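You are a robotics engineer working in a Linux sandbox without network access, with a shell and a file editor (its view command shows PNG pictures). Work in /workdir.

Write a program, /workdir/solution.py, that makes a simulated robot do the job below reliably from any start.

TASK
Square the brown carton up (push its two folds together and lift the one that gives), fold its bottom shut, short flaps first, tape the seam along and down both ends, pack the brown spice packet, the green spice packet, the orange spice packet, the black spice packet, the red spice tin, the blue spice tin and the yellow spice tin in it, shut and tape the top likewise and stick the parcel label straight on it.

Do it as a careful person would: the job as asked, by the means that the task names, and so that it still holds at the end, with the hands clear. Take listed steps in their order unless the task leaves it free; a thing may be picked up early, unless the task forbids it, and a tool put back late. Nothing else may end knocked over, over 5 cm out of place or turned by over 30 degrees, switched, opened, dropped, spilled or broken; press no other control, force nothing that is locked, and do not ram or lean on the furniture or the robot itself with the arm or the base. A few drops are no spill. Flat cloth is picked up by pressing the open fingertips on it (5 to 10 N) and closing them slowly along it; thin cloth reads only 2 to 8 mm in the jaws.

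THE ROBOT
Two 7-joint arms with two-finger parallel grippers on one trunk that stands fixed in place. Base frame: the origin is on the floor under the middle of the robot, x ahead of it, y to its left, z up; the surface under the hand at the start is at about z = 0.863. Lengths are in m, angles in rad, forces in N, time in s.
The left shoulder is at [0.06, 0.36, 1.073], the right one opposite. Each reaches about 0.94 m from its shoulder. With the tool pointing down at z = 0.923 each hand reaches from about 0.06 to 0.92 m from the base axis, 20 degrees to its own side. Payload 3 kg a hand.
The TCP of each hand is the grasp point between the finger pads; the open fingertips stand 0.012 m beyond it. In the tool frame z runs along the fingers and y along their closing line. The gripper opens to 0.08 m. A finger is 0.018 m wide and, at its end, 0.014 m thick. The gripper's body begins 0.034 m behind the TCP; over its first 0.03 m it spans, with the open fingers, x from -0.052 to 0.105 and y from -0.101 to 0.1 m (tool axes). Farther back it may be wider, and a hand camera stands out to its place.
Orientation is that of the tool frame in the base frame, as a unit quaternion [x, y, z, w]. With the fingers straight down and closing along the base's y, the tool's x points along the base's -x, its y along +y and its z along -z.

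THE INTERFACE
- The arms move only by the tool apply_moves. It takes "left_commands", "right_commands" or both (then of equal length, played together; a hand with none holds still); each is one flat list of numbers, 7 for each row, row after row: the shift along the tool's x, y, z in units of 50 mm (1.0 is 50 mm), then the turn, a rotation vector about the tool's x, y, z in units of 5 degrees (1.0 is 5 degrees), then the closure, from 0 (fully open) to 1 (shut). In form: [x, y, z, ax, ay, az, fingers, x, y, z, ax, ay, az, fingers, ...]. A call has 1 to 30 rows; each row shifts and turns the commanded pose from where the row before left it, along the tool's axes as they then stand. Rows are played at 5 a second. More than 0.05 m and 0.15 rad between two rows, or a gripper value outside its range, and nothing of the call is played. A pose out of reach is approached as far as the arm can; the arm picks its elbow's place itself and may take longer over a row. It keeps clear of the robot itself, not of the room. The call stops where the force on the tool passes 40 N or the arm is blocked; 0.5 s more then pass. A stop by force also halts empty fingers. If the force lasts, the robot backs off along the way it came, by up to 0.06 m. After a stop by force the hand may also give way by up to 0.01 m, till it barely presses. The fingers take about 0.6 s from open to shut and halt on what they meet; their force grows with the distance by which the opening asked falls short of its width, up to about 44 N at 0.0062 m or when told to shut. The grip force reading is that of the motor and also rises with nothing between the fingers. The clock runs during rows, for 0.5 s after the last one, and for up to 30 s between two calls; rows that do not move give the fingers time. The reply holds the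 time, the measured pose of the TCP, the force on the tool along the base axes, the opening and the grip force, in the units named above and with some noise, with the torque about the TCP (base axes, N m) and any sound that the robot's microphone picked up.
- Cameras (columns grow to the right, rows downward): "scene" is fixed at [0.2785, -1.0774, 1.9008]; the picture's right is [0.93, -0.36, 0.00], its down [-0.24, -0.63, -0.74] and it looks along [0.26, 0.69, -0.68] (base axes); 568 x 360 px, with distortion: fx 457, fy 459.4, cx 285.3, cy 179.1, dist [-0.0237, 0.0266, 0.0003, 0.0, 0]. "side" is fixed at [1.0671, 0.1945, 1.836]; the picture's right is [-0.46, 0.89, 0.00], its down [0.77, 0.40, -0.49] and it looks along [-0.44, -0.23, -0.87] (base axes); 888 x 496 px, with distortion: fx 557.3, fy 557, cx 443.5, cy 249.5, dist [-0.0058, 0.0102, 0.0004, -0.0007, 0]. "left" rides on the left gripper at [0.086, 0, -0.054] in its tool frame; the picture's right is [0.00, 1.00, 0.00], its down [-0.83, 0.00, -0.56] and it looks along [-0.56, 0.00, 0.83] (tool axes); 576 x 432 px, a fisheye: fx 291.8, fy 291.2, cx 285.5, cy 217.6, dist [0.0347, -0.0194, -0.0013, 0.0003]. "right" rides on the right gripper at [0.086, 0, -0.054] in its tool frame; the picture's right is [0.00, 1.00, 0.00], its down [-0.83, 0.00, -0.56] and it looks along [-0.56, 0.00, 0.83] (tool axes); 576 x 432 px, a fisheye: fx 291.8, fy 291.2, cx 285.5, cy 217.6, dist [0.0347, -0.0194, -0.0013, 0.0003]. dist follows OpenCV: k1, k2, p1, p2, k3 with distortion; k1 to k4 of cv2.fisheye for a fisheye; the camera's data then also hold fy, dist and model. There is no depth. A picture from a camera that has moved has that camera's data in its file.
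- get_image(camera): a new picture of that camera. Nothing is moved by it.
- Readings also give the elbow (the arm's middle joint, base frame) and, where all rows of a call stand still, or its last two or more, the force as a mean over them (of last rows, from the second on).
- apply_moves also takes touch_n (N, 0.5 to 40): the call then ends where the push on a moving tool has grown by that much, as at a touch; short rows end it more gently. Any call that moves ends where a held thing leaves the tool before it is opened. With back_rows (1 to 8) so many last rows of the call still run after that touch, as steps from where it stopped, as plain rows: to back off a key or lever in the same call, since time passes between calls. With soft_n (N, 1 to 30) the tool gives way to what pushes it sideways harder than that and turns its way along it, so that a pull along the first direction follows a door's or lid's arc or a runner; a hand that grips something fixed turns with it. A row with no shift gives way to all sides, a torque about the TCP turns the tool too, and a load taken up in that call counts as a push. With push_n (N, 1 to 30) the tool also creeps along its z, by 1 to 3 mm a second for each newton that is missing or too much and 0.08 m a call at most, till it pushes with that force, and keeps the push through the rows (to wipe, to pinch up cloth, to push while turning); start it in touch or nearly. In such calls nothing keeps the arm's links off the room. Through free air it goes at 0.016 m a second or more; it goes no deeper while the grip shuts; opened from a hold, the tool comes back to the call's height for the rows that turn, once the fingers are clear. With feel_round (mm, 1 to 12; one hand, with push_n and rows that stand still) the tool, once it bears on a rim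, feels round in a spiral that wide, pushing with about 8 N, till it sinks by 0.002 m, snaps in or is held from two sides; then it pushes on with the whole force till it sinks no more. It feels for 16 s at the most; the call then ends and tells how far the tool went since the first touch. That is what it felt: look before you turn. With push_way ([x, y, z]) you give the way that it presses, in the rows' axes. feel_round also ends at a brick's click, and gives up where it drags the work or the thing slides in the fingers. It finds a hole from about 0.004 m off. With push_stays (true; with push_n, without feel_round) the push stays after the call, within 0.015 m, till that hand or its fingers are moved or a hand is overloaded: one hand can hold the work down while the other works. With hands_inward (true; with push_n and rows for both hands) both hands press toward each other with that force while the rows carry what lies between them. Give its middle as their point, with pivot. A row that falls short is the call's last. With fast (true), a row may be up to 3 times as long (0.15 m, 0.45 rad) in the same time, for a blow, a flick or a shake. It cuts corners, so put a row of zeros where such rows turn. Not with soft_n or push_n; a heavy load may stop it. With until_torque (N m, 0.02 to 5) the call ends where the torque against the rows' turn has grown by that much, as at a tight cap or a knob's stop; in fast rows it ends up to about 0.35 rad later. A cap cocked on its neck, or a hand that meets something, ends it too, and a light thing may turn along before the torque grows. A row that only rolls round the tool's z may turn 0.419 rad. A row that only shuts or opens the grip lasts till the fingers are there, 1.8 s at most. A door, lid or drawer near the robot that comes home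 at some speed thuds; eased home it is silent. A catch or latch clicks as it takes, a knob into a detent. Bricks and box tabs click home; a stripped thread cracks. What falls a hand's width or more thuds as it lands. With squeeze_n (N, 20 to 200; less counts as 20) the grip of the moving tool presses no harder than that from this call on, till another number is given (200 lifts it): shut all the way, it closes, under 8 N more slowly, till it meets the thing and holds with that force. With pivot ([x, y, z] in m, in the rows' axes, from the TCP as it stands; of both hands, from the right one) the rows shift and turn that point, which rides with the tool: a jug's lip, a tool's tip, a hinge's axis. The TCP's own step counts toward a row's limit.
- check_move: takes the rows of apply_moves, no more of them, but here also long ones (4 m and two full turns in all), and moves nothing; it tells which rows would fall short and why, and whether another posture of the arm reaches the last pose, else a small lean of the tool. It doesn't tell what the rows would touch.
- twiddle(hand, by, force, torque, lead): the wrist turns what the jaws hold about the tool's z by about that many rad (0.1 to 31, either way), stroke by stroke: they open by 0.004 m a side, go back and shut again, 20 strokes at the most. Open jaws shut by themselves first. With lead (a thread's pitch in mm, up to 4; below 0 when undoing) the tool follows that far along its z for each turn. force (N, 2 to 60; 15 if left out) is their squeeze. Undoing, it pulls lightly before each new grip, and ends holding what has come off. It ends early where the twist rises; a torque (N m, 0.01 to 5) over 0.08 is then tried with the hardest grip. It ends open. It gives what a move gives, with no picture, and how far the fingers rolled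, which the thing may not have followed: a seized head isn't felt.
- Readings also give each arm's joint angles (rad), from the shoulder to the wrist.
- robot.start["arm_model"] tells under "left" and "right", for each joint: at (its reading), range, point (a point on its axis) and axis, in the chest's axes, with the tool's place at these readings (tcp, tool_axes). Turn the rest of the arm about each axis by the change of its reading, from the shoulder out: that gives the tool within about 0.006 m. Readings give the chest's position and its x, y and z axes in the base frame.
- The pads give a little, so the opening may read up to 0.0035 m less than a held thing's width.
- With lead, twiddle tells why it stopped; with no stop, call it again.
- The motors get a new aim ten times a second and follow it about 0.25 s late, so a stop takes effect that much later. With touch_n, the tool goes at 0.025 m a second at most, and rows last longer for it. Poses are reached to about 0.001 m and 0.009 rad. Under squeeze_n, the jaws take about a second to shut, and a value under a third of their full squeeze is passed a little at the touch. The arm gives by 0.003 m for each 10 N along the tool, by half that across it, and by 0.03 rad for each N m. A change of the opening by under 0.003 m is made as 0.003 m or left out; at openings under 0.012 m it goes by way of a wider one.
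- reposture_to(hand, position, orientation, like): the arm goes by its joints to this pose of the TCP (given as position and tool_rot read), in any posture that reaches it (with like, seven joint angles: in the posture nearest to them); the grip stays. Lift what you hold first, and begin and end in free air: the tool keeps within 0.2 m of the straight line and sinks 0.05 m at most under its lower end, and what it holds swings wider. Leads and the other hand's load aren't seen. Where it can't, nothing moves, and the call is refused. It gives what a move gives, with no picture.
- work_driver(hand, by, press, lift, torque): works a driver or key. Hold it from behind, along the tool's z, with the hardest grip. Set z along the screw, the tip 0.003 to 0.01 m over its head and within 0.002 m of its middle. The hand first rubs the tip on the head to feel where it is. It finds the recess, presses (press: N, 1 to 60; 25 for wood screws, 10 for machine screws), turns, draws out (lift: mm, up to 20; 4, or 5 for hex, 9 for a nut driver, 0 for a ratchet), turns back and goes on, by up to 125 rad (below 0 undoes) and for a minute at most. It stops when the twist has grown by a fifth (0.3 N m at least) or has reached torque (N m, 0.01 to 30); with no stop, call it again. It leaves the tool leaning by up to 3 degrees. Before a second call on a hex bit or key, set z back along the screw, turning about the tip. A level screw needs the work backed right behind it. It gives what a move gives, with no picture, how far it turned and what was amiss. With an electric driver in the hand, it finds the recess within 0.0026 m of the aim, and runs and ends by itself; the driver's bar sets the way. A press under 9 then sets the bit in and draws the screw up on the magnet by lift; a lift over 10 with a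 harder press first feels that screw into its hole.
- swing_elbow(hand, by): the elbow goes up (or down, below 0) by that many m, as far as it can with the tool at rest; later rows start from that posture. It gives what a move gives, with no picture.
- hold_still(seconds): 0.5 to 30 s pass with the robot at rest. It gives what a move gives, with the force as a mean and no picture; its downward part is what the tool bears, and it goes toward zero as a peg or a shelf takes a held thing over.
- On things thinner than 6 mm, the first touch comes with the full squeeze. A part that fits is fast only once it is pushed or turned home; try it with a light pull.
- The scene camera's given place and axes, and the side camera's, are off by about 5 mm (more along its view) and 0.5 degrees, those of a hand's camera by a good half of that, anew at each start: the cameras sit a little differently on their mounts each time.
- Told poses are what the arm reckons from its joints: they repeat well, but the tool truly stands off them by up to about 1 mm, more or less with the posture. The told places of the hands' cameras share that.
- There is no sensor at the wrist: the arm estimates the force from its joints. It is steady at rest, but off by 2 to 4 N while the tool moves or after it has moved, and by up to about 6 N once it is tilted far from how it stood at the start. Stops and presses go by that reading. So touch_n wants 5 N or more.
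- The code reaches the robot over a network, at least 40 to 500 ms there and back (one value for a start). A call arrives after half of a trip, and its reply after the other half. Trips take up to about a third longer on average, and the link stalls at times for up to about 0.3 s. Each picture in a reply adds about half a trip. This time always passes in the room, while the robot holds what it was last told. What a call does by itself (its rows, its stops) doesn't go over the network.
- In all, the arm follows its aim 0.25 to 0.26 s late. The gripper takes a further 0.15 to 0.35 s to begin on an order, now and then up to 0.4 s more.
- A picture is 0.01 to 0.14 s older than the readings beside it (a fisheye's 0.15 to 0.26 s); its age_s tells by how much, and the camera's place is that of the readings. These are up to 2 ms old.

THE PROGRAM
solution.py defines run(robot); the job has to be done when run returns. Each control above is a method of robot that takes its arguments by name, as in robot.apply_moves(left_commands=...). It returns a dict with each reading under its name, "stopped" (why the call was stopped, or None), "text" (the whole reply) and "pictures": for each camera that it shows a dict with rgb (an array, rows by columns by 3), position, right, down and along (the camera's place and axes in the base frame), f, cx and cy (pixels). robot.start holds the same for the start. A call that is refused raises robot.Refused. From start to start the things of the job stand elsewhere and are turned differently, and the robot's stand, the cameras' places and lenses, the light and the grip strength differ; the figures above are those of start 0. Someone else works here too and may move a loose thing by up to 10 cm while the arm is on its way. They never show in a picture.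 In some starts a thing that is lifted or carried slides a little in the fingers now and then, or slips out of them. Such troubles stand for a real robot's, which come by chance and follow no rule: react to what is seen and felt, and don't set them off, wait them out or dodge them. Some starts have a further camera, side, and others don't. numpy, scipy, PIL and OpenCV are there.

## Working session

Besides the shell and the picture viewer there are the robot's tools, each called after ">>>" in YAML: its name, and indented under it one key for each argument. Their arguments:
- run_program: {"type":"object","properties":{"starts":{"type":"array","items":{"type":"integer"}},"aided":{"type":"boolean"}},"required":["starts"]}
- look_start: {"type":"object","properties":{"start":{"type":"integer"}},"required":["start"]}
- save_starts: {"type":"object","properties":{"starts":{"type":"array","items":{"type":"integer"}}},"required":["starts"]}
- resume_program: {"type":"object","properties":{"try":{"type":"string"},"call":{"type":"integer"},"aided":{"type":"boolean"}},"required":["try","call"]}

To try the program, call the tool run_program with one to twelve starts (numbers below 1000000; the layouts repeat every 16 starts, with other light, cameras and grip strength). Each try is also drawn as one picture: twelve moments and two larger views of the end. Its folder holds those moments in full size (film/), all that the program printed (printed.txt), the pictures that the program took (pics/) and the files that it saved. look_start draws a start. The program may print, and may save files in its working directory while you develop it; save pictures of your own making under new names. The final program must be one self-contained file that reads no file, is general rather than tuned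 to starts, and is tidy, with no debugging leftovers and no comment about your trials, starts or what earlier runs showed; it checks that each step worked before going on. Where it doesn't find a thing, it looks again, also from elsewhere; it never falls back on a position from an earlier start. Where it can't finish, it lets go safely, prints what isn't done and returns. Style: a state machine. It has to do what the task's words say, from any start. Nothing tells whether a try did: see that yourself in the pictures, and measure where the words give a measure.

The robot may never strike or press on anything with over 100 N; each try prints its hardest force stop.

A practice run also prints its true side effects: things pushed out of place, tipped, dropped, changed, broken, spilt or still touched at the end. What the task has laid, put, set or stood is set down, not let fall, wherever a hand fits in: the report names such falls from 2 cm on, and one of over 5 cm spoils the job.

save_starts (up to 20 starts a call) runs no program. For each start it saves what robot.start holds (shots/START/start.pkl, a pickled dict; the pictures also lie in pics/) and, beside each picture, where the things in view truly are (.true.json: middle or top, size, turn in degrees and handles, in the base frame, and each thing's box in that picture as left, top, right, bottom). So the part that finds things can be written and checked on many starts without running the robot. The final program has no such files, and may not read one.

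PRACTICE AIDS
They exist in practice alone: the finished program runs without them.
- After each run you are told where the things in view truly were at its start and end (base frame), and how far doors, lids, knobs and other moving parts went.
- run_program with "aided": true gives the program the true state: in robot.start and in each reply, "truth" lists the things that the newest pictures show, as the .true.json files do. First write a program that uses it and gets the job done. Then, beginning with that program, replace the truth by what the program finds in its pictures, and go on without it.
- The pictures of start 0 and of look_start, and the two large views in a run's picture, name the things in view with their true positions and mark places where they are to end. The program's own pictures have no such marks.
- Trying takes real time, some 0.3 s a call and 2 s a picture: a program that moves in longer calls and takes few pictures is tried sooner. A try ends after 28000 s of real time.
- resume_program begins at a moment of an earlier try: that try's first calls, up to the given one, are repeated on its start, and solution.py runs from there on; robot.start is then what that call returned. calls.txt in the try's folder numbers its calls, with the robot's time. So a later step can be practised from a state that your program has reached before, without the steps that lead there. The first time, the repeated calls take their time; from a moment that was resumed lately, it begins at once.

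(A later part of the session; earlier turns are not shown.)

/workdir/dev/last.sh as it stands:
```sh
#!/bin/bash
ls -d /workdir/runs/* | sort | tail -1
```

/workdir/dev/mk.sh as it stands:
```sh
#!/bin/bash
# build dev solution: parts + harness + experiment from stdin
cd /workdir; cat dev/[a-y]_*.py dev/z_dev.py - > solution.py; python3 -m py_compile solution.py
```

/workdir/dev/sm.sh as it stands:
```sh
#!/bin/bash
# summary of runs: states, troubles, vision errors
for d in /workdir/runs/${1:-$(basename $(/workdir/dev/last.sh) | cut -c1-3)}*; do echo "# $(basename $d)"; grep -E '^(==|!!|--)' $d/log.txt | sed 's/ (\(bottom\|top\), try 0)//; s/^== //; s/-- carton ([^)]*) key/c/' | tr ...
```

```bash
cd /workdir && cat dev/b_sight.py
```

```text
# ---------------------------------------------------------------- the shapes of things

HALF_L, HALF_W, FLAP = 0.122, 0.0875, 0.085
ITEMS = ("brown", "green", "orange", "black", "red", "blue", "yellow")
TINS = ITEMS[4:]


def block(x0, x1, y0, y1, z0, z1):
    return np.array([(x, y, z) for z in (z0, z1) for x in (x0, x1) for y in (y0, y1)], float)


def drum(x, y, r, z0, z1, arc=range(0, 360, 20)):
    return np.array([(x + r * cosd(a), y + r * sind(a), z) for z in (z0, z1) for a in arc])


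def drawing(*corners):
    """A drawing on the leaning page of the leaflet, from its corners as (sideways, height)."""
    return np.array([(h / 2, -u, h) for u, h in corners])


# A thing is a list of convex parts, each with its colour, in the thing's own axes and above the table.
SHAPES = {
    **{name: [(name, block(-0.035, 0.035, -0.022, 0.022, 0, 0.038))] for name in ITEMS[:4]},
    **{name: [(name, drum(0, 0, 0.0235, 0.008, 0.039))] for name in TINS},
    "flat": [("card", block(-0.206, 0.206, -0.1355, 0.1355, 0, 0.01))],
    "gun": [("red", drum(0.1315, 0.027, 0.036, 0.054, 0.055)), ("red", block(-0.067, 0.067, -0.011, 0.011, 0.016, 0.042))],
    "gun upside down": [("red", drum(0.1315, -0.027, 0.036, 0.054, 0.055, range(210, 331, 20))),
                        ("red", block(-0.067, 0.052, -0.011, 0.011, 0.01, 0.036))],
    "feeder": [("dark", block(-0.028, 0.08, -0.059, 0.059, 0, 0.074)), ("print", block(-0.057, 0.057, -0.038, 0.038, 0.075, 0.075))],
    "label": [("pale", block(-0.038, 0.057, -0.038, 0.038, 0.105, 0.105))],
    "leaflet": [("ink", drawing((-0.146, 0.055), (-0.113, 0.082), (-0.05, 0.062), (-0.052, 0.035), (-0.085, 0.013), (-0.144, 0.033))),
                ("ink", drawing((0.054, 0.014), (0.054, 0.076), (0.151, 0.076), (0.151, 0.014))),
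                ("ink", drawing((-0.097, 0.142), (-0.065, 0.158), (-0.005, 0.14), (-0.006, 0.115), (-0.035, 0.097), (-0.094, 0.118)))],
}
FALLEN = {"gun": ["gun upside down"]}
YAWS = {**{name: range(0, 180, 20) for name in ITEMS}, **dict.fromkeys(TINS, [0]),
        "flat": range(0, 180, 6), "gun": range(0, 360, 10), "feeder": range(-45, 46, 10), "leaflet": range(-40, 41, 5)}


def lying_tube(angle):
    """The opened carton on its side, about the middle of its lower wall, with its narrow walls at that angle."""
    corners = block(-0.1233, 0.1233, -0.1355, 0.1355, 0, 1)
    return [("card", corners * [1, 1, 0.007 + 0.171 * sind(angle)] + 0.171 * cosd(angle) * corners[:, 2:] * X)]


def standing(height, angle):
    """The upright carton, with its upper long flaps hinged at that height and folded in by that angle."""
    ridge, top = 0.088 - FLAP * sind(angle), height + FLAP * cosd(angle) + 0.001
    return [("card", np.vstack([block(-0.1205, 0.1205, -0.087, 0.087, height - 0.101, height),
                                block(-0.121, 0.121, -0.079, 0.079, 0, height if angle else top),
                                block(-0.112, 0.112, -0.087, 0.087, 0, height), block(-0.112, 0.112, -ridge, ridge, top, top)]))]


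def placed(points, pose):
    """Points of a thing in the base frame, for its pose: x, y, yaw and, for a carton that is not quite square, skew."""
    yaw, skewed = pose[2], sum(pose[2:])
    return np.asarray(points, float) @ [[cosd(yaw), sind(yaw), 0], [-sind(skewed), cosd(skewed), 0], Z] + [pose[0], pose[1], TABLE]


# ---------------------------------------------------------------- sight

# Hue, its spread, and the saturation from which a colour counts in full.
HUES = {"brown": (19, 5, 0.48), "green": (96, 22, 0.33), "orange": (31, 5, 0.6), "red": (1, 8, 0.48),
        "blue": (220, 20, 0.42), "yellow": (48, 7, 0.68), "card": (29, 10, 0.3), "ink": (26, 14, 0.28)}
CELL = 0.004
AREA = np.stack(np.meshgrid(np.arange(0.15, 1.15, CELL), np.arange(-0.85, 0.65, CELL), [TABLE], indexing="ij"), -1)[:, :, 0]


def ramp(v, none, full):
    return np.clip((v - none) / (full - none), 0, 1)


class View:
    """A picture of a hand camera, with its colours taken relative to those of the bare table."""

    def __init__(self, picture, hand, opening, mount):
        self.picture, self.hand = picture, hand
        self.remount(mount)
        rgb = cv2.GaussianBlur(np.float32(picture["rgb"]), (0, 0), 0.8)
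        row, column = np.indices(rgb.shape[:2]) - np.array([picture["cy"], picture["cx"]])[:, None, None]
        aside = abs(column) - 1180 * opening
        finger = (row > 64) & (aside > -10) & (aside < 58 + 1.1 * (row - 64))
        self.hidden = finger | (row > 155) | (np.hypot(row, column) > 1.07 * picture["f"])
        self.maps = {}

        bare = self.sample(rgb, AREA[40:190:3, 70:295:3]).reshape(-1, 3)
        bare = bare[~np.isnan(bare[:, 0])]
        bare = bare[bare.min(1) >= 0.8 * bare.max(1)] if len(bare) > 200 else rgb.reshape(-1, 3)
        white = np.median(bare[bare[:, 1] >= np.median(bare[:, 1])], axis=0)
        self.hue, saturation, self.value = cv2.split(cv2.cvtColor(np.float32(rgb / white), cv2.COLOR_RGB2HSV))
        self.saturation = saturation * self.value / (self.value + 0.04)

    def remount(self, mount):
        """Corrects the camera's told place by a shift and a small turn in its own axes."""
        told = np.array([self.picture[k] for k in ("right", "down", "along")], float)
        self.eye = self.picture["position"] + mount[:3] @ told
        self.axes = Rotation.from_rotvec(mount[3:]).as_matrix().T @ told
        self.plans = {}

    def cast(self, points):
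        """The places on the table that these points hide."""
        return self.eye + (points - self.eye) * ((self.eye[2] - TABLE) / np.maximum(self.eye[2] - points[:, 2:], 0.01))

    def sample(self, image, points):
        """What a picture-sized array holds where the points show, and NaN where they don't."""
        x, y, z = np.moveaxis((points - self.eye) @ self.axes.T, -1, 0)
        c, r = self.picture, np.maximum(np.hypot(x, y), 1e-9)
        angle = np.minimum(np.arctan2(r, z), 1.3)
        scale = angle * np.polyval([*c["dist"][::-1], 1], angle ** 2) / r
        u, v = np.float32(x * scale * c["f"] + c["cx"]), np.float32(y * scale * c["fy"] + c["cy"])
        values = cv2.remap(image, u, v, cv2.INTER_LINEAR, borderMode=cv2.BORDER_REPLICATE)
        values[cv2.remap(self.hidden.view(np.uint8), u, v, cv2.INTER_NEAREST, borderValue=1) > 0] = np.nan
        return values

    def likeness(self, colour):
        """From 0 to 1 for each pixel."""
        if colour not in self.maps:
            if colour in HUES:
                hue, spread, full = HUES[colour]
                like = np.exp(-0.5 * (wrap(self.hue - hue) / spread) ** 2) * ramp(self.saturation, 0.05, full)
                like = like * (ramp(self.saturation, 0.75, 0.5) if colour == "card" else 1)
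            elif colour == "black":
                like = cv2.morphologyEx(ramp(self.value, 0.75, 0.27) * ramp(self.saturation, 0.45, 0.25), cv2.MORPH_CLOSE, np.ones((7, 7)))
            elif colour == "dark":
                like = ramp(self.value, 0.75, 0.4) * ramp(self.saturation, 0.45, 0.25)
            elif colour == "pale":
                like = ramp(self.value, 0.35, 0.6) * ramp(self.saturation, 0.28, 0.12)
            else:
                like = 1 - self.likeness("dark")
            self.maps[colour] = np.float32(like)
        return self.maps[colour]

    def learn(self, colour, points):
        """Takes all that differs from the usual colour at these points as a colour of its own."""
        hue, saturation = (np.nanmedian(self.sample(channel, points)) for channel in (self.hue, self.saturation))
        self.maps[colour] = np.float32(1 - np.exp(-0.5 * ((wrap(self.hue - hue) / 7) ** 2 + ((self.saturation - saturation) / 0.12) ** 2)))

    def contrast(self, colour, corners, reach):
        """Round the outline of a convex part: by how much more of its colour there is just inside than just outside."""
        ahead = corners.mean(0) - self.eye
        plane = tool(ahead, self.axes[0])[:, :2]
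        rays = corners - self.eye
        flat = rays @ plane * (ahead @ ahead / np.maximum(rays @ ahead, 1e-3))[:, None]
        hull = flat[cv2.convexHull(np.float32(flat), returnPoints=False)[:, 0]]
        edges = np.roll(hull, -1, axis=0) - hull
        lengths = np.linalg.norm(edges, axis=1) + 1e-9
        ends = np.cumsum(lengths)
        along = (np.arange(90) + 0.5) / 90 * ends[-1]
        k = np.searchsorted(ends, along)
        way = edges[k] / lengths[k, None]
        points = hull[k] + way * (along - ends[k] + lengths[k])[:, None]
        offsets = reach * np.array([-7, -5, -3, -1, 1, 3, 5, 7])[:, None, None] / 8
        values = self.sample(self.likeness(colour), self.eye + ahead + (points + offsets * way[:, ::-1] * [1, -1]) @ plane.T)
        steps = values[:4].mean(0) - values[4:].mean(0)
        return steps[~np.isnan(steps)]


def plan(views, colour, height):
    """A map, seen from above, of where a colour shows at some height over the table."""
    for v in views:
        if (colour, height) not in v.plans:
            v.plans[colour, height] = v.sample(v.likeness(colour), AREA + height * Z)
    maps = np.array([v.plans[colour, height] for v in views])
    return np.nansum(maps, axis=0) / np.maximum((~np.isnan(maps)).sum(0), 1).astype(np.float32)


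def agreement(views, parts, pose, reach=0.005):
    """How well a thing at that pose explains the pictures: near 1 at best, near 0 where it is not there or not in sight."""
    steps = np.concatenate([v.contrast(colour, placed(corners, pose), reach) for colour, corners in parts for v in views])
    return float(steps.sum() / max(len(steps), 45 * len(parts)))


def refine(views, parts, pose, spread=0.012):
    """The pose near this one that explains the pictures best, and its agreement."""
    size = max(np.ptp(np.vstack([c for _, c in parts])[:, :2], axis=0)) / 2
    for reach in np.geomspace(spread, 0.005, 2 if spread < 0.02 else 3):
        simplex = np.vstack([pose, pose + np.diag([reach, reach] + [math.degrees(reach / size)] * (len(pose) - 2)) * 0.6])
        best = minimize(lambda p: -agreement(views, parts, p, reach), pose, method="Nelder-Mead",
                        options={"initial_simplex": simplex, "xatol": 0.1, "fatol": 0.001, "maxfev": 30 * len(pose)})
        pose = best.x
    return pose, -best.fun


def search(views, parts, yaws, where):
    """The best pose for a thing among the cells `where`, and its agreement."""
    scores = []
    for yaw in yaws:
        total = 0
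        for colour, corners in parts:
            cells = placed(corners, (0, 0, yaw))[:, 1::-1] / CELL
            n = int(abs(cells).max()) + 6
            inside = cv2.fillConvexPoly(np.zeros((2 * n + 1, 2 * n + 1), np.float32), cv2.convexHull(np.int32(np.round(cells + n))), 1)
            round_it = cv2.dilate(inside, np.ones((7, 7))) - inside
            height = round(float(corners[:, 2].max() if len(corners) > 6 else corners[:, 2].mean()), 3)
            total = total + cv2.filter2D(plan(views, colour, height), -1, inside / inside.sum() - round_it / round_it.sum())
        scores.append(total)
    best, found = np.where(where, np.max(scores, axis=0), -9), []
    while len(found) < (2 if any(a > 0.25 for _, a in found) else 8):
        i, j = np.unravel_index(np.argmax(best), best.shape)
        starts = [np.array([*AREA[i, j, :2], yaw]) for yaw in yaws]
        pose, score = refine(views, parts, max(starts, key=lambda pose: agreement(views, parts, pose, 0.012)))
        found.append((pose, score * (np.linalg.norm(AREA[where][:, :2] - pose[:2], axis=1).min() < 0.008)))
        best[max(i - 10, 0):i + 11, max(j - 10, 0):j + 11] = -9
    return max(found, key=lambda f: f[1])


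def find_mounts(views):
    """How the two cameras truly sit on the hands: so that all views agree on where the table's pattern lies."""
    step = 0.0015
    cells = np.stack(np.meshgrid(np.arange(0.25, 0.95, step), np.arange(-0.6, 0.45, step), [TABLE], indexing="ij"), -1)[:, :, 0]
    patterns, bare = [], []
    for v in views:
        value = np.nan_to_num(v.sample(v.value, cells)) + 0.01
        patterns.append(np.uint8(np.clip(128 + 400 * (value / cv2.GaussianBlur(value, (0, 0), 8) - 1), 0, 255)))
        bare.append(cv2.erode(np.uint8(v.sample(v.likeness("pale"), cells) > 0.5), np.ones((25, 25))))
    pairs = []
    for a, b in itertools.combinations(range(len(views)), 2):
        here = cv2.goodFeaturesToTrack(patterns[a], 40, 0.1, 25, mask=bare[a] & bare[b], blockSize=15)
        if here is not None:
            there, found, _ = cv2.calcOpticalFlowPyrLK(patterns[a], patterns[b], here, None, winSize=(27, 27), maxLevel=2)
            ends = [cells[0, 0] + step * p[found > 0] @ np.array([Y, X]) for p in (here, there)]
            pairs.append([(views[k], (p - views[k].eye) @ views[k].axes.T) for k, p in zip((a, b), ends)])

    def misfit(sigmas):
        mounts = dict(zip(HANDS, sigmas.reshape(2, 6) * np.repeat([0.003, 0.005], 3)))
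        for v in views:
            v.remount(mounts[v.hand])
        gaps = [np.subtract(*(v.cast(v.eye + rays @ v.axes) for v, rays in pair))[:, :2].ravel() for pair in pairs]
        return np.concatenate([sigmas, *(g / 0.001 for g in gaps)]), mounts

    return misfit(least_squares(lambda s: misfit(s)[0], np.zeros(12), loss="cauchy").x)[1]


def table_edges(views):
    """The x of the table's near edge and the y of its left edge."""
    pale = np.max([np.nan_to_num(v.sample(v.likeness("pale"), AREA)) for v in views], axis=0) > 0.9
    x, y = AREA[:, 0, 0], AREA[0, :, 1]
    near = x[(pale[:, abs(y - 0.05) < 0.3].mean(1) < 0.3) & (x < 0.34)]
    left = y[(pale[abs(x - 0.55) < 0.22].mean(0) < 0.3) & (y > 0.3)]
    return max(near, default=0.25), min(left, default=0.5)


def slotted_end(views, pose):
    """The flat carton's pose, turned so that its x runs from the narrow upper wall to the wide one."""
    slots = np.array([(-0.033, y, 0.009) for y in np.linspace(0.06, 0.125, 8) for y in (y, -y)])

    def shade(yaw):
        across = placed(slots, (*pose[:2], yaw)) + np.linspace(-0.008, 0.008, 9)[:, None, None] * (turn(Z, yaw) @ X)
        values = np.hstack([v.sample(v.value, across) for v in views])
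        return np.nanmean(values.min(0) / values.max(0))
    return np.array([*pose[:2], wrap(min((pose[2], pose[2] + 180), key=shade), -90)])
```

```bash
cd /workdir && cat dev/c_room.py; grep -n "reach" runs/083*/log.txt | cut -c1-400
```

```text
# ---------------------------------------------------------------- room to move

# The bulk of a thing: upright boxes with rounded corners, as (x0, x1, y0, y1, top, radius) in its own axes.
BULK = {
    **{name: [(-0.035, 0.035, -0.022, 0.022, 0.038, 0)] for name in ITEMS[:4]},
    **{name: [(-0.024, 0.024, -0.024, 0.024, 0.039, 0.024)] for name in TINS},
    "gun": [(-0.067, 0.09, -0.012, 0.012, 0.044, 0), (0.0785, 0.1845, -0.026, 0.08, 0.055, 0.053), (0.16, 0.25, -0.046, 0.004, 0.056, 0.012)],
    "feeder": [(-0.028, 0.08, -0.059, 0.059, 0.076, 0), (-0.057, 0.057, -0.038, 0.038, 0.076, 0)],
    "leaflet": [(h / 2 - 0.02, 0.19, -0.21, 0.21, h, 0) for h in np.linspace(0.038, 0.266, 7)],
    "flat": [(-0.206, 0.206, -0.1355, 0.1355, 0.01, 0)],
    "open": [(-0.127, 0.127, -0.092, 0.092, 0.192, 0)],
}


def distance(points, bulk, pose):
    """From each point to a thing of that bulk and pose; below zero inside it. Poses may be given as arrays."""
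    c, s = np.cos(np.radians(pose[2])), np.sin(np.radians(pose[2]))
    dx, dy = points[..., 0] - pose[0], points[..., 1] - pose[1]
    x, y, least = c * dx + s * dy, c * dy - s * dx, np.inf
    for x0, x1, y0, y1, top, radius in bulk:
        u, v = abs(x - (x0 + x1) / 2) - (x1 - x0) / 2 + radius, abs(y - (y0 + y1) / 2) - (y1 - y0) / 2 + radius
        beside = np.hypot(np.maximum(u, 0), np.maximum(v, 0)) + np.minimum(np.maximum(u, v), 0) - radius
        least = np.minimum(least, np.maximum(beside, points[..., 2] - TABLE - top))
    return least


def lattice(x0, x1, y0, y1, z0, z1, step=0.018):
    sides = [np.linspace(a, b, math.ceil((b - a) / step) + 1) for a, b in ((x0, x1), (y0, y1), (z0, z1))]
    return np.array(list(itertools.product(*sides)))


@functools.cache
def outline(name):
    points = np.vstack([lattice(*part[:4], 0, 0, 0.006) for part in BULK[name]])
    return points[abs(distance(points, BULK[name], (0, 0, 0))) < 0.003]


def rim(name, pose):
    """Points round the foot of a thing."""
    return placed(outline(name), pose)


PALM = np.vstack([lattice(-0.013, 0.013, -0.1, 0.1, -0.034, -0.034), lattice(-0.021, 0.021, -0.1, 0.1, -0.105, -0.06),
                  lattice(-0.052, -0.052, -0.016, 0.016, -0.085, -0.041), lattice(0.075, 0.105, -0.015, 0.015, -0.085, -0.047),
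                  *(drum(0, 0, 0.047, z, z - 0.025) for z in (-0.105, -0.155))])


def hand_points(hand, p, R, opening):
    """Points on a hand and on the wrist's housing, which stands out toward the shoulder."""
    fingers = [(x, k * (opening / 2 + y), z) for x in (-0.009, 0.009) for k in (-1, 1) for y, z in ((0, 0.012), (0.014, 0.012), (0.019, -0.012), (0.026, -0.03))]
    back = R.T @ (SHOULDER[hand] - p)
    housing = placed(lattice(0.05, 0.13, -0.13, 0.13, -0.16, -0.16, 0.03), (0, 0, heading(back))) - TABLE * Z
    return p + np.vstack([fingers, PALM, housing]) @ R.T


def in_reach(hand, p, R):
    wrist = p - 0.21 * R[:, 2] - SHOULDER[hand]
    along = wrist @ R[:, 2]
    turned = split(hand, p, R)[6] - easy_yaw(hand, p)
    return math.hypot(np.linalg.norm(wrist - along * R[:, 2]) - 0.088, along) < 0.708 and abs(turned) < 153


def reachable(hand, p, R):
    """This position, drawn toward the shoulder as far as it takes to reach it."""
    way = unit((SHOULDER[hand] - p) * [1, 1, 0])
    return next((p + back * way for back in np.arange(0, 0.3, 0.01) if in_reach(hand, p + back * way, R)), p)


# Where the arms do each part of the work with ease, as the carton's pose.
STAND_AT, SHUT_AT, PACK_AT = (0.5, 0.0, 90.0), (0.538, 0.02, 176.0), (0.52, -0.05, 143.0)
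TURNING = [(-0.158, 0.158, -0.158, 0.158, 1, 0.158)]
SQUARING = [(-0.212, 0.212, -0.142, 0.142, 1, 0), (-0.24, 0.24, -0.046, 0.046, 1, 0)]
FIXED = ("gun", "feeder", "leaflet")
GRASP_HEIGHT, LANE_OFFSET = 0.026, 0.012
GUN_GRIP, GUN_TOOL, ROLLER = np.array([0.067, 0.0, 0.025]), down(0, 13), np.array([0.2355, -0.032, 0.029])


def gun_in_the_open(yaw):
    """The tape gun's pose in the middle of the free space between the carton and the label's feeder."""
    return np.array([0.49 - 0.09 * cosd(yaw), -0.3 - 0.09 * sind(yaw), yaw])


class Room:
    """Where things stand on the table, and where that leaves space to work."""

    def __init__(self):
        self.at, self.form, self.edges = {}, {}, (0.25, 0.5)

    def items(self):
        return [name for name in ITEMS if name in self.at]

    def region(self, name):
        """The cells of the table in which a thing can be."""
        (near, left), x, y = self.edges, AREA[..., 0], AREA[..., 1]
        if name not in ITEMS:
            return (x > (0.6 if name == "leaflet" else near + 0.06)) & (y < (-0.2 if name == "feeder" else left))
        free = [distance(AREA, BULK[other], self.at[other]) > 0.01 for other in (*FIXED, "open") if other in self.at]
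        return np.all([x > near + 0.04, x < 1.02, y < left - 0.015, y > -0.3, *free], axis=0)

    def clearance(self, points, **changes):
        """How near some points come to any thing; `changes` gives other poses for things, or None to leave them out."""
        return min(distance(points, BULK[name], pose).min() for name, pose in {**self.at, **changes}.items() if pose is not None)

    def space_for(self, p, R, opening, **changes):
        """The left hand's clearance as it comes along its fingers to this pose; below zero where it can't get there."""
        if not (in_reach("left", p, R) and in_reach("left", p - 0.08 * R[:, 2], R)):
            return -1.0
        points = np.vstack([hand_points("left", p - back * R[:, 2], R, opening) for back in (0, 0.03)])
        return min(self.clearance(points, **changes), 2 * (points[:, 2].min() - TABLE))

    def grasp(self, name, pose, for_packing, **changes):
        """The left hand's best pose and opening for taking an item, or None."""
        tin, best = name in TINS, (-np.inf, None)
        if for_packing:
            ways = itertools.product(range(0, 360, 15 if tin else 180), (0,), (0,), (0 if tin else LANE_OFFSET,))
        else:
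            ways = itertools.product(range(0, 360, 15) if tin else (0, 25, 90, 155, 180, 205, 270, 335),
                                     (0, 10, -10, 20, -20, 30, -30, 40, -40), (0, 10, -10), (0,) if tin else (0, 0.02, -0.02))
        for twist, pitch, roll, offset in ways:
            R, askew = down(pose[2] + twist, pitch) @ turn(X, roll), 0 if tin else abs(wrap(twist, 0, 180))
            opening = 0.066 if tin else 0.08 if askew else 0.062
            p = placed((0, 0, GRASP_HEIGHT), pose) - offset * turn(Z, pose[2] + twist) @ X
            effort = abs(pitch) / 3000 + abs(roll) / 1000 + abs(offset) / 4 + (0.012 if askew else 0)
            effort += abs(wrap(pose[2] + twist - easy_yaw("left", p))) / 50000
            if 0.016 - effort > best[0] and not (askew and offset):
                space = self.space_for(p, R, opening, **{name: None, **changes})
                if space > 0.004 and min(space, 0.016) - effort > best[0]:
                    best = min(space, 0.016) - effort, (p, R, opening)
        return best[1]

    def first_to_shift(self, name):
        """The item itself, unless a neighbour is all that keeps the hand from it."""
        others = [other for other in self.items() if other != name]
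        if self.grasp(name, self.at[name], False):
            return name
        grasp = self.grasp(name, self.at[name], False, **dict.fromkeys(others))
        if grasp is None:
            return name
        return min(others, key=lambda other: distance(hand_points("left", *grasp), BULK[other], self.at[other]).min())

    def dragging(self, name):
        """For an item that can't be grasped: a pose with the shut fingertips on its top, and a shift after which it can be."""
        pose, tips, best = self.at[name], block(-0.009, 0.009, -0.014, 0.014, 0.012, 0.012), (0.004, None)
        for yaw, pitch, roll in itertools.product(range(0, 360, 20), range(-60, 61, 20), range(-40, 41, 20)):
            R = down(yaw, pitch) @ turn(X, roll)
            corners = tips @ R.T
            p = placed((0, 0, 0.039), pose) - corners[corners[:, 2] < corners[:, 2].min() + 0.001].mean(0)
            best = max(best, (min(self.space_for(p, R, 0, **{name: None}), 0.02) - abs(roll) / 1e4 - abs(pitch) / 2e4, (p, R)), key=lambda b: b[0])
        for length, way in itertools.product((0.09, 0.05), heading([0.55, 0.3] - pose[:2]) + np.array([0, 25, -25, 50, -50, 75, -75])):
            steps = np.linspace(0.3, 1, 4)[:, None] * length * (turn(Z, way) @ X)
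            if best[1] and all(self.clearance(rim(name, pose + step), **{name: None}) > 0.003 and self.space_for(best[1][0] + step, best[1][1], 0, **{name: None}) > 0.002
                               for step in steps) and self.grasp(name, pose + steps[-1], False):
                return *best[1], steps[-1]
        return None

    @staticmethod
    def leeway(points, path):
        """How far some points keep from the flat carton on this path, and from the work that follows."""
        turning = min(distance(points, TURNING, at).min() for at in (STAND_AT, SHUT_AT, PACK_AT))
        if path is None:
            return turning
        return min(turning, distance(points, SQUARING, path[-1]).min(), distance(points[:, None], BULK["flat"], path.T).min() - 0.008)

    def parking(self, name, grasp, path):
        """A pose out of the way at which an item so grasped can be set down and later taken up, and the hand's pose for it."""
        (near, left), old, spots = self.edges, self.at[name], []
        for x, y, yaw in itertools.product(np.arange(near + 0.08, 0.73, 0.02), np.arange(left - 0.05, 0.1, -0.02), (0,) if name in TINS else (0, 45, 90, 135)):
            points = rim(name, (x, y, yaw))
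            space = min(self.clearance(points, **{name: None, "flat": None}), self.leeway(points, path) + 0.02)
            if space > 0.015 and self.leeway(points, path) > 0.008 and math.dist((x, y), old[:2]) > 0.04:
                spots.append((min(space, 0.045) - 0.02 * math.dist((x, y), old[:2]), (x, y, yaw)))
        for _, (x, y, yaw) in sorted(spots, reverse=True):
            if self.grasp(name, (x, y, yaw), True, open=self.at.get("open", PACK_AT), flat=None):
                for twist in sorted(wrap(yaw - old[2] + np.arange(0, 360, 30 if name in TINS else 180)), key=abs):
                    p, R = turn(Z, twist) @ (grasp[0] - [*old[:2], 0]) + [x, y, 0], turn(Z, twist) @ grasp[1]
                    if self.space_for(p, R, grasp[2], **{name: None}) > 0.008:
                        return np.array([x, y, yaw]), p, R
        return None

    def can_take_gun(self, pose):
        hands = [hand_points("right", placed(GUN_GRIP + ahead * X, pose), turn(Z, pose[2]) @ GUN_TOOL, 0.05) for ahead in (-0.015, 0.005)]
        return self.clearance(np.vstack(hands), gun=None, open=None) > 0.004

    def gun_stand(self, home):
        """The pose nearest to the tape gun's own at which the right hand has room to take it."""
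        shifts = sorted(itertools.product(np.arange(-0.1, 0.05, 0.01), np.arange(-0.1, 0.1, 0.01), (0,)), key=np.linalg.norm)
        return next((pose for pose in home + shifts if all(self.can_take_gun(pose + 0.008 * k * Y) for k in (-1, 1))
                     and self.clearance(rim("gun", pose), gun=None) > 0.005 and self.leeway(rim("gun", pose), None) > 0), home)

    def gun_slide(self, goal):
        """The right hand's poses for sliding the tape gun there by its handle. Wide turns are made in the open."""
        start = self.at["gun"]
        yaws = np.linspace(start[2], wrap(goal[2], start[2]), 8)
        turning = [gun_in_the_open(yaw) for yaw in yaws] if np.ptp(yaws) > 25 else []
        poses, best = [start, *turning, (*goal[:2], yaws[-1])], (-np.inf, None)
        for x, twist in itertools.product((0.055, 0.035, 0, -0.04) if self.form["gun"] == "gun" else (0.035, 0, -0.04), (0, 180)):
            steps = [(placed((x, 0, 0.047 if self.form["gun"] == "gun" else 0.04), pose), down(pose[2] + twist)) for pose in poses]
            space = min(self.clearance(hand_points("right", *step, 0.05), gun=None) for step in steps)
            reach = np.cumprod([in_reach("right", *step) for step in steps])
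            best = max(best, (min(space, 0.004) + 0.01 * reach.mean() + reach[0] + x / 100, steps[:max(reach.sum(), 1)]), key=lambda b: b[0])
        return best[1]

    def squaring_room(self, pose):
        """The least space between the fixed things and the carton or the right hand while it is squared there."""
        e = turn(Z, pose[2]) @ X
        hands = [hand_points("right", placed((x, 0, 0.015), pose), turn(np.cross(Z, e), -6) @ tool(-Z, e), 0.05) for x in (0.205, 0.226)]
        return min(distance(np.vstack([*hands, rim("flat", pose)]), BULK[name], self.at[name]).min() for name in FIXED)

    def ready(self, pose):
        """Whether the flat carton can be squared where it lies."""
        return 0.575 < pose[0] < 0.64 and -0.12 < pose[1] < 0.1 and -109 < pose[2] < -78 and self.squaring_room(pose) > 0.006

    def slide_path(self):
        """The flat carton's way to a pose at which it can be squared, clear of the fixed things and of most items."""
        start, t = self.at["flat"], np.linspace(0, 1, 15)[:, None]
        if self.ready(start):
            return start[None]
        fixed = np.vstack([rim(name, self.at[name]) for name in FIXED])[::2, None]
        rims = [rim(name, self.at[name])[::2] for name in self.items()]
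        wanted = np.minimum(distance(fixed, BULK["flat"], start).min() - 0.002 + 0.08 * t[:, 0], 0.018)
        best = (np.inf, None)
        for goal in itertools.product((0.59, 0.61, 0.625), np.arange(-0.1, 0.09, 0.02), (-103, -94, -85)):
            if self.squaring_room(goal) > 0.016:
                lost = [self.leeway(r, np.array([goal])) < 0.008 for r in rims]
                for bow in itertools.product((0, -0.03, 0.03, -0.06), (0, 0.03, -0.03, 0.06), (0,)):
                    path = start + (goal - start) * np.hstack([t, t, t * t * (3 - 2 * t)]) + np.sin(np.pi * t) ** 0.7 * bow
                    cost = 3 * np.linalg.norm(np.diff(path * [1, 1, 0.002], axis=0), axis=1).sum() + abs(goal[1])
                    if cost + sum(lost) < best[0] and (distance(fixed, BULK["flat"], path.T).min(0) >= wanted).all():
                        cost += sum(gone or self.leeway(r, path) < 0.008 for r, gone in zip(rims, lost))
                        best = min(best, (cost, path), key=lambda b: b[0])
        return best[1]
38:#130  t334 L(0.4168,0.0592,1.1523) F(-3.6,-0.6,1.5) o0.0799 R(0.6820,0.0601,1.1455) F(0.0,0.1,-0.3) o0.0799 C(0.601,-0.013,0.999) y37 t90 bbf=48.8 bw=92.2 fbf=52.6 lbf=88.9 lw=87.7 rbf=88.8  right hand out of reach, approached as far as the arm can: row 28 (row 28: the arm is stretched; short by 0.007 m and 0.0 rad)
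```

```bash
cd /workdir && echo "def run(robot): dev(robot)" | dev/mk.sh
```

```text
(no output)
```

>>> run_program:
  starts: [18,20]
  aided: true

```text
start 18: the program ran to its end; ended at 1183 s after 462 calls; force stops 0; side effects: none; picture: runs/084_start18/film.png
truly, at the start (base frame, m): brown carton middle [0.689, -0.019, 0.865], turned -90.0 degrees; spice packet middle [0.726, 0.163, 0.882], turned -81.0 degrees; brown carton inside top [0.644, -0.019, 0.951], turned -90.0 degrees; spice packet middle [0.905, 0.153, 0.882], turned -33.0 degrees; spice packet middle [0.818, 0.232, 0.882], turned -5.0 degrees; spice packet middle [0.631, 0.359, 0.882], turned -154.0 degrees; spice tin middle [0.589, 0.224, 0.882], turned 125.0 degrees; spice tin middle [0.443, 0.213, 0.882], turned -155.0 degrees; spice tin middle [0.667, 0.278, 0.882], turned -15.0 degrees; parcel label middle [0.746, -0.591, 0.938], turned -89.0 degrees; brown carton back bottom flap middle [0.596, -0.19, 0.875], turned to 0.0 degrees (shut 90.0, open 0.0); brown carton right bottom flap middle [0.601, -0.225, 0.868], turned to -0.0 degrees (shut 90.0, open 0.0); brown carton front bottom flap middle [0.595, -0.02, 0.865], turned to 0.0 degrees (shut 90.0, open 0.0); brown carton left bottom flap middle [0.598, 0.015, 0.872], turned to 0.0 degrees (shut 90.0, open 0.0); brown carton back wall middle [0.69, -0.189, 0.875], turned to 178.0 degrees (shut 90.0, open 0.0); brown carton left wall middle [0.688, 0.016, 0.872], turned to 2.0 degrees (shut 90.0, open 0.0)
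truly, at the end (base frame, m): brown carton middle [0.529, -0.066, 0.915], turned 176.0 degrees; spice packet middle [0.624, 0.058, 0.889], turned 103.0 degrees; brown carton inside top [0.535, 0.021, 0.871], turned 176.0 degrees; spice packet middle [0.445, 0.074, 0.889], turned 75.0 degrees; spice packet middle [0.49, 0.064, 0.889], turned 74.0 degrees; spice packet middle [0.55, 0.058, 0.887], turned -94.0 degrees; spice tin middle [0.623, -0.012, 0.89], turned 95.0 degrees; spice tin middle [0.445, -0.002, 0.89], turned 165.0 degrees; spice tin middle [0.535, -0.007, 0.886], turned -51.0 degrees; parcel label middle [0.529, -0.019, 0.968], turned -94.0 degrees; red tape gun middle [0.651, -0.415, 0.892], turned 9.0 degrees; brown carton back top flap middle [0.535, 0.065, 0.966], turned to 90.2 degrees (shut 90.0, open 0.0); brown carton right top flap middle [0.455, 0.027, 0.962], turned to 90.0 degrees (shut 90.0, open 0.0); label feeder middle [0.772, -0.591, 0.9], turned -89.0 degrees; brown carton back wall middle [0.538, 0.108, 0.915], turned to 91.1 degrees (shut 90.0, open 0.0); brown carton left top flap middle [0.612, 0.015, 0.962], turned to 90.0 degrees (shut 90.0, open 0.0)
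truly, parts that move: brown carton back bottom flap turns from 90 (shut) to 0 (open) degrees: 0 at the start, -1.5 to 90.3 on the way, 90 at the end; brown carton right bottom flap turns from 90 (shut) to 0 (open) degrees: -0 at the start, -1 to 119.9 on the way, 89.7 at the end; brown carton front bottom flap turns from 90 (shut) to 0 (open) degrees: 0 at the start, 0 to 90.3 on the way, 90 at the end; brown carton left bottom flap turns from 90 (shut) to 0 (open) degrees: 0 at the start, -0.3 to 119.9 on the way, 89.7 at the end; brown carton back wall turns from 90 (shut) to 0 (open) degrees: 178 at the start, 90.5 to 178 on the way, 91.1 at the end; brown carton left wall turns from 90 (shut) to 0 (open) degrees: 2 at the start, 2 to 131.7 on the way, 88.9 at the end; brown carton left top flap turns from 90 (shut) to 0 (open) degrees: 0 at the start, -1.5 to 119.5 on the way, 90 at the end; brown carton right top flap turns from 90 (shut) to 0 (open) degrees: -0 at the start, -0.5 to 122.1 on the way, 90 at the end
pack: not where it was: green
fold: a pose was out of reach

start 20: the program ran to its end; ended at 1096 s after 471 calls; force stops 0; side effects: none; picture: runs/084_start20/film.png
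truly, at the start (base frame, m): brown carton middle [0.627, -0.018, 0.865], turned -91.0 degrees; spice packet middle [0.581, 0.194, 0.882], turned -63.0 degrees; brown carton inside top [0.582, -0.017, 0.951], turned -91.0 degrees; spice packet middle [0.528, 0.305, 0.882], turned 166.0 degrees; spice packet middle [0.74, 0.237, 0.882], turned -49.0 degrees; spice packet middle [0.834, 0.336, 0.882], turned 168.0 degrees; spice tin middle [0.498, 0.204, 0.882], turned 84.0 degrees; spice tin middle [0.397, 0.052, 0.882], turned -33.0 degrees; spice tin middle [0.434, 0.32, 0.882], turned -63.0 degrees; parcel label middle [0.683, -0.546, 0.938], turned -93.0 degrees; brown carton back wall middle [0.624, -0.187, 0.875], turned to 178.0 degrees (shut 90.0, open 0.0); brown carton back bottom flap middle [0.53, -0.186, 0.875], turned to 0.0 degrees (shut 90.0, open 0.0); brown carton front bottom flap middle [0.533, -0.016, 0.865], turned to 0.0 degrees (shut 90.0, open 0.0); brown carton back top flap middle [0.718, -0.189, 0.875], turned to 0.0 degrees (shut 90.0, open 0.0); brown carton left bottom flap middle [0.538, 0.019, 0.872], turned to 0.0 degrees (shut 90.0, open 0.0); brown carton left wall middle [0.628, 0.018, 0.872], turned to 2.0 degrees (shut 90.0, open 0.0)
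truly, at the end (base frame, m): brown carton middle [0.53, -0.067, 0.915], turned 176.0 degrees; spice packet middle [0.624, 0.058, 0.889], turned 105.0 degrees; spice packet middle [0.444, 0.07, 0.889], turned -102.0 degrees; spice packet middle [0.49, 0.062, 0.889], turned 79.0 degrees; spice packet middle [0.553, 0.056, 0.887], turned -95.0 degrees; spice tin middle [0.535, -0.009, 0.886], turned -102.0 degrees; parcel label middle [0.529, -0.019, 0.968], turned -94.0 degrees; red tape gun middle [0.536, -0.39, 0.892], turned 13.0 degrees; label feeder middle [0.709, -0.547, 0.9], turned -93.0 degrees; brown carton back top flap middle [0.536, 0.063, 0.966], turned to 90.2 degrees (shut 90.0, open 0.0); brown carton right top flap middle [0.456, 0.027, 0.962], turned to 90.0 degrees (shut 90.0, open 0.0); brown carton back wall middle [0.539, 0.107, 0.915], turned to 91.4 degrees (shut 90.0, open 0.0); brown carton left top flap middle [0.613, 0.013, 0.962], turned to 90.0 degrees (shut 90.0, open 0.0); brown carton front top flap middle [0.533, -0.024, 0.966], turned to 90.2 degrees (shut 90.0, open 0.0); brown carton right wall middle [0.413, 0.029, 0.915], turned to 88.6 degrees (shut 90.0, open 0.0)
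truly, parts that move: brown carton back wall turns from 90 (shut) to 0 (open) degrees: 178 at the start, 89.9 to 178 on the way, 91.4 at the end; brown carton back bottom flap turns from 90 (shut) to 0 (open) degrees: 0 at the start, -0.7 to 90.3 on the way, 90 at the end; brown carton front bottom flap turns from 90 (shut) to 0 (open) degrees: 0 at the start, 0 to 90.3 on the way, 90 at the end; brown carton back top flap turns from 90 (shut) to 0 (open) degrees: 0 at the start, 0 to 90.3 on the way, 90.2 at the end; brown carton left bottom flap turns from 90 (shut) to 0 (open) degrees: 0 at the start, -0.9 to 121.5 on the way, 89.7 at the end; brown carton left wall turns from 90 (shut) to 0 (open) degrees: 2 at the start, 2 to 131.8 on the way, 88.6 at the end; brown carton left top flap turns from 90 (shut) to 0 (open) degrees: 0 at the start, -1.5 to 122.2 on the way, 90 at the end; brown carton right bottom flap turns from 90 (shut) to 0 (open) degrees: -0 at the start, -2.1 to 117.6 on the way, 89.7 at the end
clear: not where it was: red
fold: a pose was out of reach
fold: a pose was out of reach
```

```bash
cd /workdir && dev/sm.sh 084; for d in runs/084*; do grep -B4 -A3 '^!! fold' $d/log.txt | cut -c1-420; echo; done
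```

```text
# 084_start18
survey @0;clear @9;clear @20;slide @20;c 0 err(1,-5,0.9);c 0 err(-1,-4,-0.3);clear @31;square @31;c 0 err(-1,-4,-0.4);c 84 err(19,85,-0.7);stand @48;c 84 err(1,2,-0.7);c 0 err(-0,-1,-0.0);place @63;c 0 err(1,0,0.2);fold @72;c 50 err(2,-1,-1.4);tape @90;c 90 err(2,-0,0.0);-- tape 32 34 33 32 38 33 34 34 34 34 36 37 37 38 39 40;flip @132;c 0 err(-2,-2,0.3);place @146;c 0 err(-1,-2,-0.4);pack @155;pack @187;!! pack: not where it was: green;pack (top, try 1) @195;c 0 err(-1,-2,0.0);pack @235;pack @256;pack @272;pack @299;pack @325;pack @341;place @341;c 0 err(-0,-2,-0.1);c 0 err(-2,-2,0.1);fold @353;!! fold: a pose was out of reach;fold (top, try 1) @364;c 50 err(12,-2,-0.3);c 50 err(-2,-1,-0.1);tape @385;c 90 err(-2,-1,0.3);-- tape 23 23 27 27 30 27 28 29 30 31 32 32 32 33 33 34;label @427;c 90 err(-1,-1,-0.0);smooth @445;c 90 err(-1,-1,-0.0);tidy @458;end @462;

pack: not where it was: green
fold: a pose was out of reach
# 084_start20
survey @0;clear @9;clear @19;!! clear: not where it was: red;clear (bottom, try 1) @26;clear @40;slide @40;c 0 err(-0,-5,0.2);c 0 err(0,-6,0.6);clear @50;square @50;c 0 err(0,-6,0.6);c 84 err(-5,84,-0.6);stand @67;c 84 err(-0,-1,-0.4);c 0 err(-0,-1,-0.3);place @81;c 0 err(2,-0,-0.1);fold @90;c 50 err(2,-1,0.0);tape @109;c 90 err(1,-1,0.5);-- tape 16 18 24 23 35 30 31 32 31 33 33 35 35 34 37 36;flip @150;c 0 err(-2,-1,-0.6);place @164;c 0 err(-2,-0,-0.5);pack @173;pack @205;pack @232;pack @253;pack @269;pack @296;pack @322;pack @338;place @338;c 0 err(-2,0,-0.2);c 0 err(-3,-0,0.2);fold @350;!! fold: a pose was out of reach;fold (top, try 1) @361;c 0 err(-2,-1,-0.6);!! fold: a pose was out of reach;fold (top, try 2) @375;c 0 err(-1,-1,-0.4);c 50 err(-2,-0,-0.1);tape @396;c 90 err(-2,-1,0.1);-- tape 15 16 20 19 33 27 29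 31 34 33 34 35 34 36 35 36;label @436;c 90 err(-2,-1,-0.2);smooth @454;c 90 err(-2,-1,-0.2);tidy @467;end @471;

clear: not where it was: red
fold: a pose was out of reach
fold: a pose was out of reach
#356  t892 L(0.3948,0.0289,0.9646) F(0.2,-0.7,14.5) o0.0799 R(0.6820,0.0108,0.9676) F(-2.5,-0.5,13.1) o0.0799 C(0.533,-0.066,0.915) y176 t90 lbf=89.7 ltf=114.4 lw=88.9 rbf=89.7 rtf=120.1 rw=88.9  
#357 hold_still t897 L(0.3947,0.0288,0.9640) F(0.6,-0.9,13.1) o0.0799 R(0.6827,0.0110,0.9660) F(-1.1,0.8,11.4) o0.0799 C(0.533,-0.066,0.915) y176 t90 lbf=89.7 ltf=119.5 lw=88.9 rbf=89.7 rtf=122.1 rw=88.9  
#358  t900 L(0.3796,0.0303,1.0843) F(-0.1,-2.0,1.7) o0.0799 R(0.6929,0.0094,1.0953) F(-0.1,0.6,-1.4) o0.0799 C(0.533,-0.066,0.915) y176 t90 btf=1.3 ftf=0.3 ltf=69.8 lw=88.9 rtf=71.5 rw=88.9  
#359  t902 L(0.4205,0.0385,1.0853) F(-0.3,-1.0,2.4) o0.0799 R(0.6464,-0.0247,1.0944) F(0.9,1.3,0.2) o0.0799 C(0.533,-0.066,0.915) y176 t90 btf=1.3 ftf=0.3 ltf=69.8 lw=88.9 rtf=71.5 rw=88.9  left hand out of reach, approached as far as the arm can: row 2 (row 2: the arm would meet the other arm; short by 0.006 m and 0.0 rad)
!! fold: a pose was out of reach
#360 img scene C(0.533,-0.066,0.915) y176 t90 btf=1.3 ftf=0.3 ltf=69.8 lw=88.9 rtf=71.5 rw=88.9
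#361  t905 L(0.4204,0.0384,1.0990) F(0.1,-0.8,3.3) o0.0799 C(0.533,-0.066,0.915) y176 t90 btf=1.3 ftf=0.3 ltf=69.8 lw=88.9 rtf=71.5 rw=88.9  left hand out of reach, approached as far as the arm can: row 5 (row 5: the arm would meet the other arm; short by 0.006 m and 0.0 rad)
#362  t907 R(0.6385,-0.0307,1.1330) F(-0.7,-0.1,-2.1) o0.0799 C(0.533,-0.066,0.915) y176 t90 btf=1.3 ftf=0.3 ltf=69.8 lw=88.9 rtf=71.5 rw=88.9  

#353  t804 L(0.3947,0.0311,0.9658) F(2.1,0.6,10.0) o0.0800 R(0.6808,0.0136,0.9664) F(-1.4,-0.3,11.3) o0.0800 C(0.532,-0.065,0.915) y176 t90 lbf=89.7 ltf=117.6 lw=88.6 rbf=89.7 rtf=116.1 rw=88.6  
#354 hold_still t809 L(0.3945,0.0311,0.9650) F(1.9,0.4,9.2) o0.0800 R(0.6813,0.0137,0.9660) F(-0.8,-0.2,10.0) o0.0800 C(0.532,-0.065,0.915) y176 t90 lbf=89.7 ltf=120.4 lw=88.6 rbf=89.7 rtf=118.5 rw=88.6  
#355  t812 L(0.3787,0.0326,1.0846) F(1.3,0.2,-0.4) o0.0798 R(0.6922,0.0117,1.0951) F(1.2,-1.3,-1.1) o0.0800 C(0.532,-0.065,0.915) y176 t90 btf=1.0 ftf=0.4 ltf=70.0 lw=88.6 rtf=68.9 rw=88.6  
#356  t814 L(0.4119,0.0402,1.0853) F(-0.7,0.2,0.4) o0.0798 R(0.6448,-0.0229,1.0939) F(1.0,0.6,-0.6) o0.0800 C(0.532,-0.065,0.915) y176 t90 btf=1.0 ftf=0.4 ltf=70.0 lw=88.6 rtf=68.9 rw=88.6  left hand out of reach, approached as far as the arm can: row 2 (row 2: the arm would meet the other arm; short by 0.013 m and 0.0 rad)
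!! fold: a pose was out of reach
#357 img scene C(0.532,-0.065,0.915) y176 t90 btf=1.0 ftf=0.4 ltf=70.0 lw=88.6 rbf=89.7 rtf=68.9 rw=88.6
#358  t816 L(0.4121,0.0399,1.0942) F(0.0,0.4,-0.7) o0.0798 C(0.532,-0.065,0.915) y176 t90 btf=1.0 ftf=0.4 ltf=70.0 lw=88.6 rbf=89.7 rtf=68.9 rw=88.6  left hand out of reach, approached as far as the arm can: row 5 (row 5: the arm would meet the other arm; short by 0.01 m and 0.0 rad)
#359  t818 R(0.6378,-0.0276,1.1329) F(0.5,-0.6,0.3) o0.0800 C(0.532,-0.065,0.915) y176 t90 btf=1.0 ftf=0.4 ltf=70.0 lw=88.6 rbf=89.7 rtf=68.9 rw=88.6  
--
#367  t835 L(0.3930,0.0321,0.9646) F(1.0,1.3,8.5) o0.0799 R(0.6814,0.0092,0.9662) F(-0.8,0.6,12.1) o0.0800 C(0.532,-0.065,0.915) y176 t90 btf=1.0 bw=91.4 ftf=0.4 lbf=89.7 ltf=121.4 lw=88.6 rbf=89.7 rtf=121.7  
#368 hold_still t839 L(0.3929,0.0321,0.9643) F(1.4,1.0,7.8) o0.0799 R(0.6814,0.0092,0.9661) F(-0.2,0.7,11.4) o0.0800 C(0.532,-0.065,0.915) y176 t90 btf=1.0 bw=91.4 ftf=0.4 lbf=89.7 ltf=121.4 lw=88.6 rbf=89.7 rtf=122.5  
#369  t842 L(0.3786,0.0340,1.0847) F(0.2,0.7,0.2) o0.0798 R(0.6907,0.0086,1.0959) F(0.7,-0.2,1.2) o0.0800 C(0.532,-0.065,0.915) y176 t90 btf=1.0 bw=91.4 ftf=0.4 lbf=89.7 ltf=72.8 lw=88.6 rbf=89.7 rtf=73.2  
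#370  t844 L(0.4194,0.0420,1.0858) F(0.5,-0.2,0.8) o0.0798 R(0.6428,-0.0254,1.0941) F(2.0,-0.8,-0.6) o0.0800 C(0.532,-0.065,0.915) y176 t90 btf=1.0 bw=91.4 ftf=0.4 lbf=89.7 ltf=72.8 lw=88.6 rbf=89.7 rtf=73.2  left hand out of reach, approached as far as the arm can: row 2 (row 2: the arm would meet the other arm; short by 0.006 m and 0.0 rad)
!! fold: a pose was out of reach
#371 img scene C(0.532,-0.065,0.915) y176 t90 btf=1.0 bw=91.4 ftf=0.4 lbf=89.7 ltf=72.8 lw=88.6 rbf=89.7 rtf=73.2
#372  t846 L(0.4191,0.0423,1.0965) F(-0.4,0.0,0.8) o0.0798 C(0.532,-0.065,0.915) y176 t90 btf=1.0 bw=91.4 ftf=0.4 lbf=89.7 ltf=72.8 lw=88.6 rbf=89.7 rtf=73.2  left hand out of reach, approached as far as the arm can: row 5 (row 5: the arm would meet the other arm; short by 0.009 m and 0.0 rad)
#373  t848 R(0.6363,-0.0313,1.1327) F(0.8,-0.9,-2.3) o0.0800 C(0.532,-0.065,0.915) y176 t90 bbf=90.0 btf=1.0 bw=91.4 ftf=0.4 ltf=72.8 lw=88.6 rbf=89.7 rtf=73.2  
```

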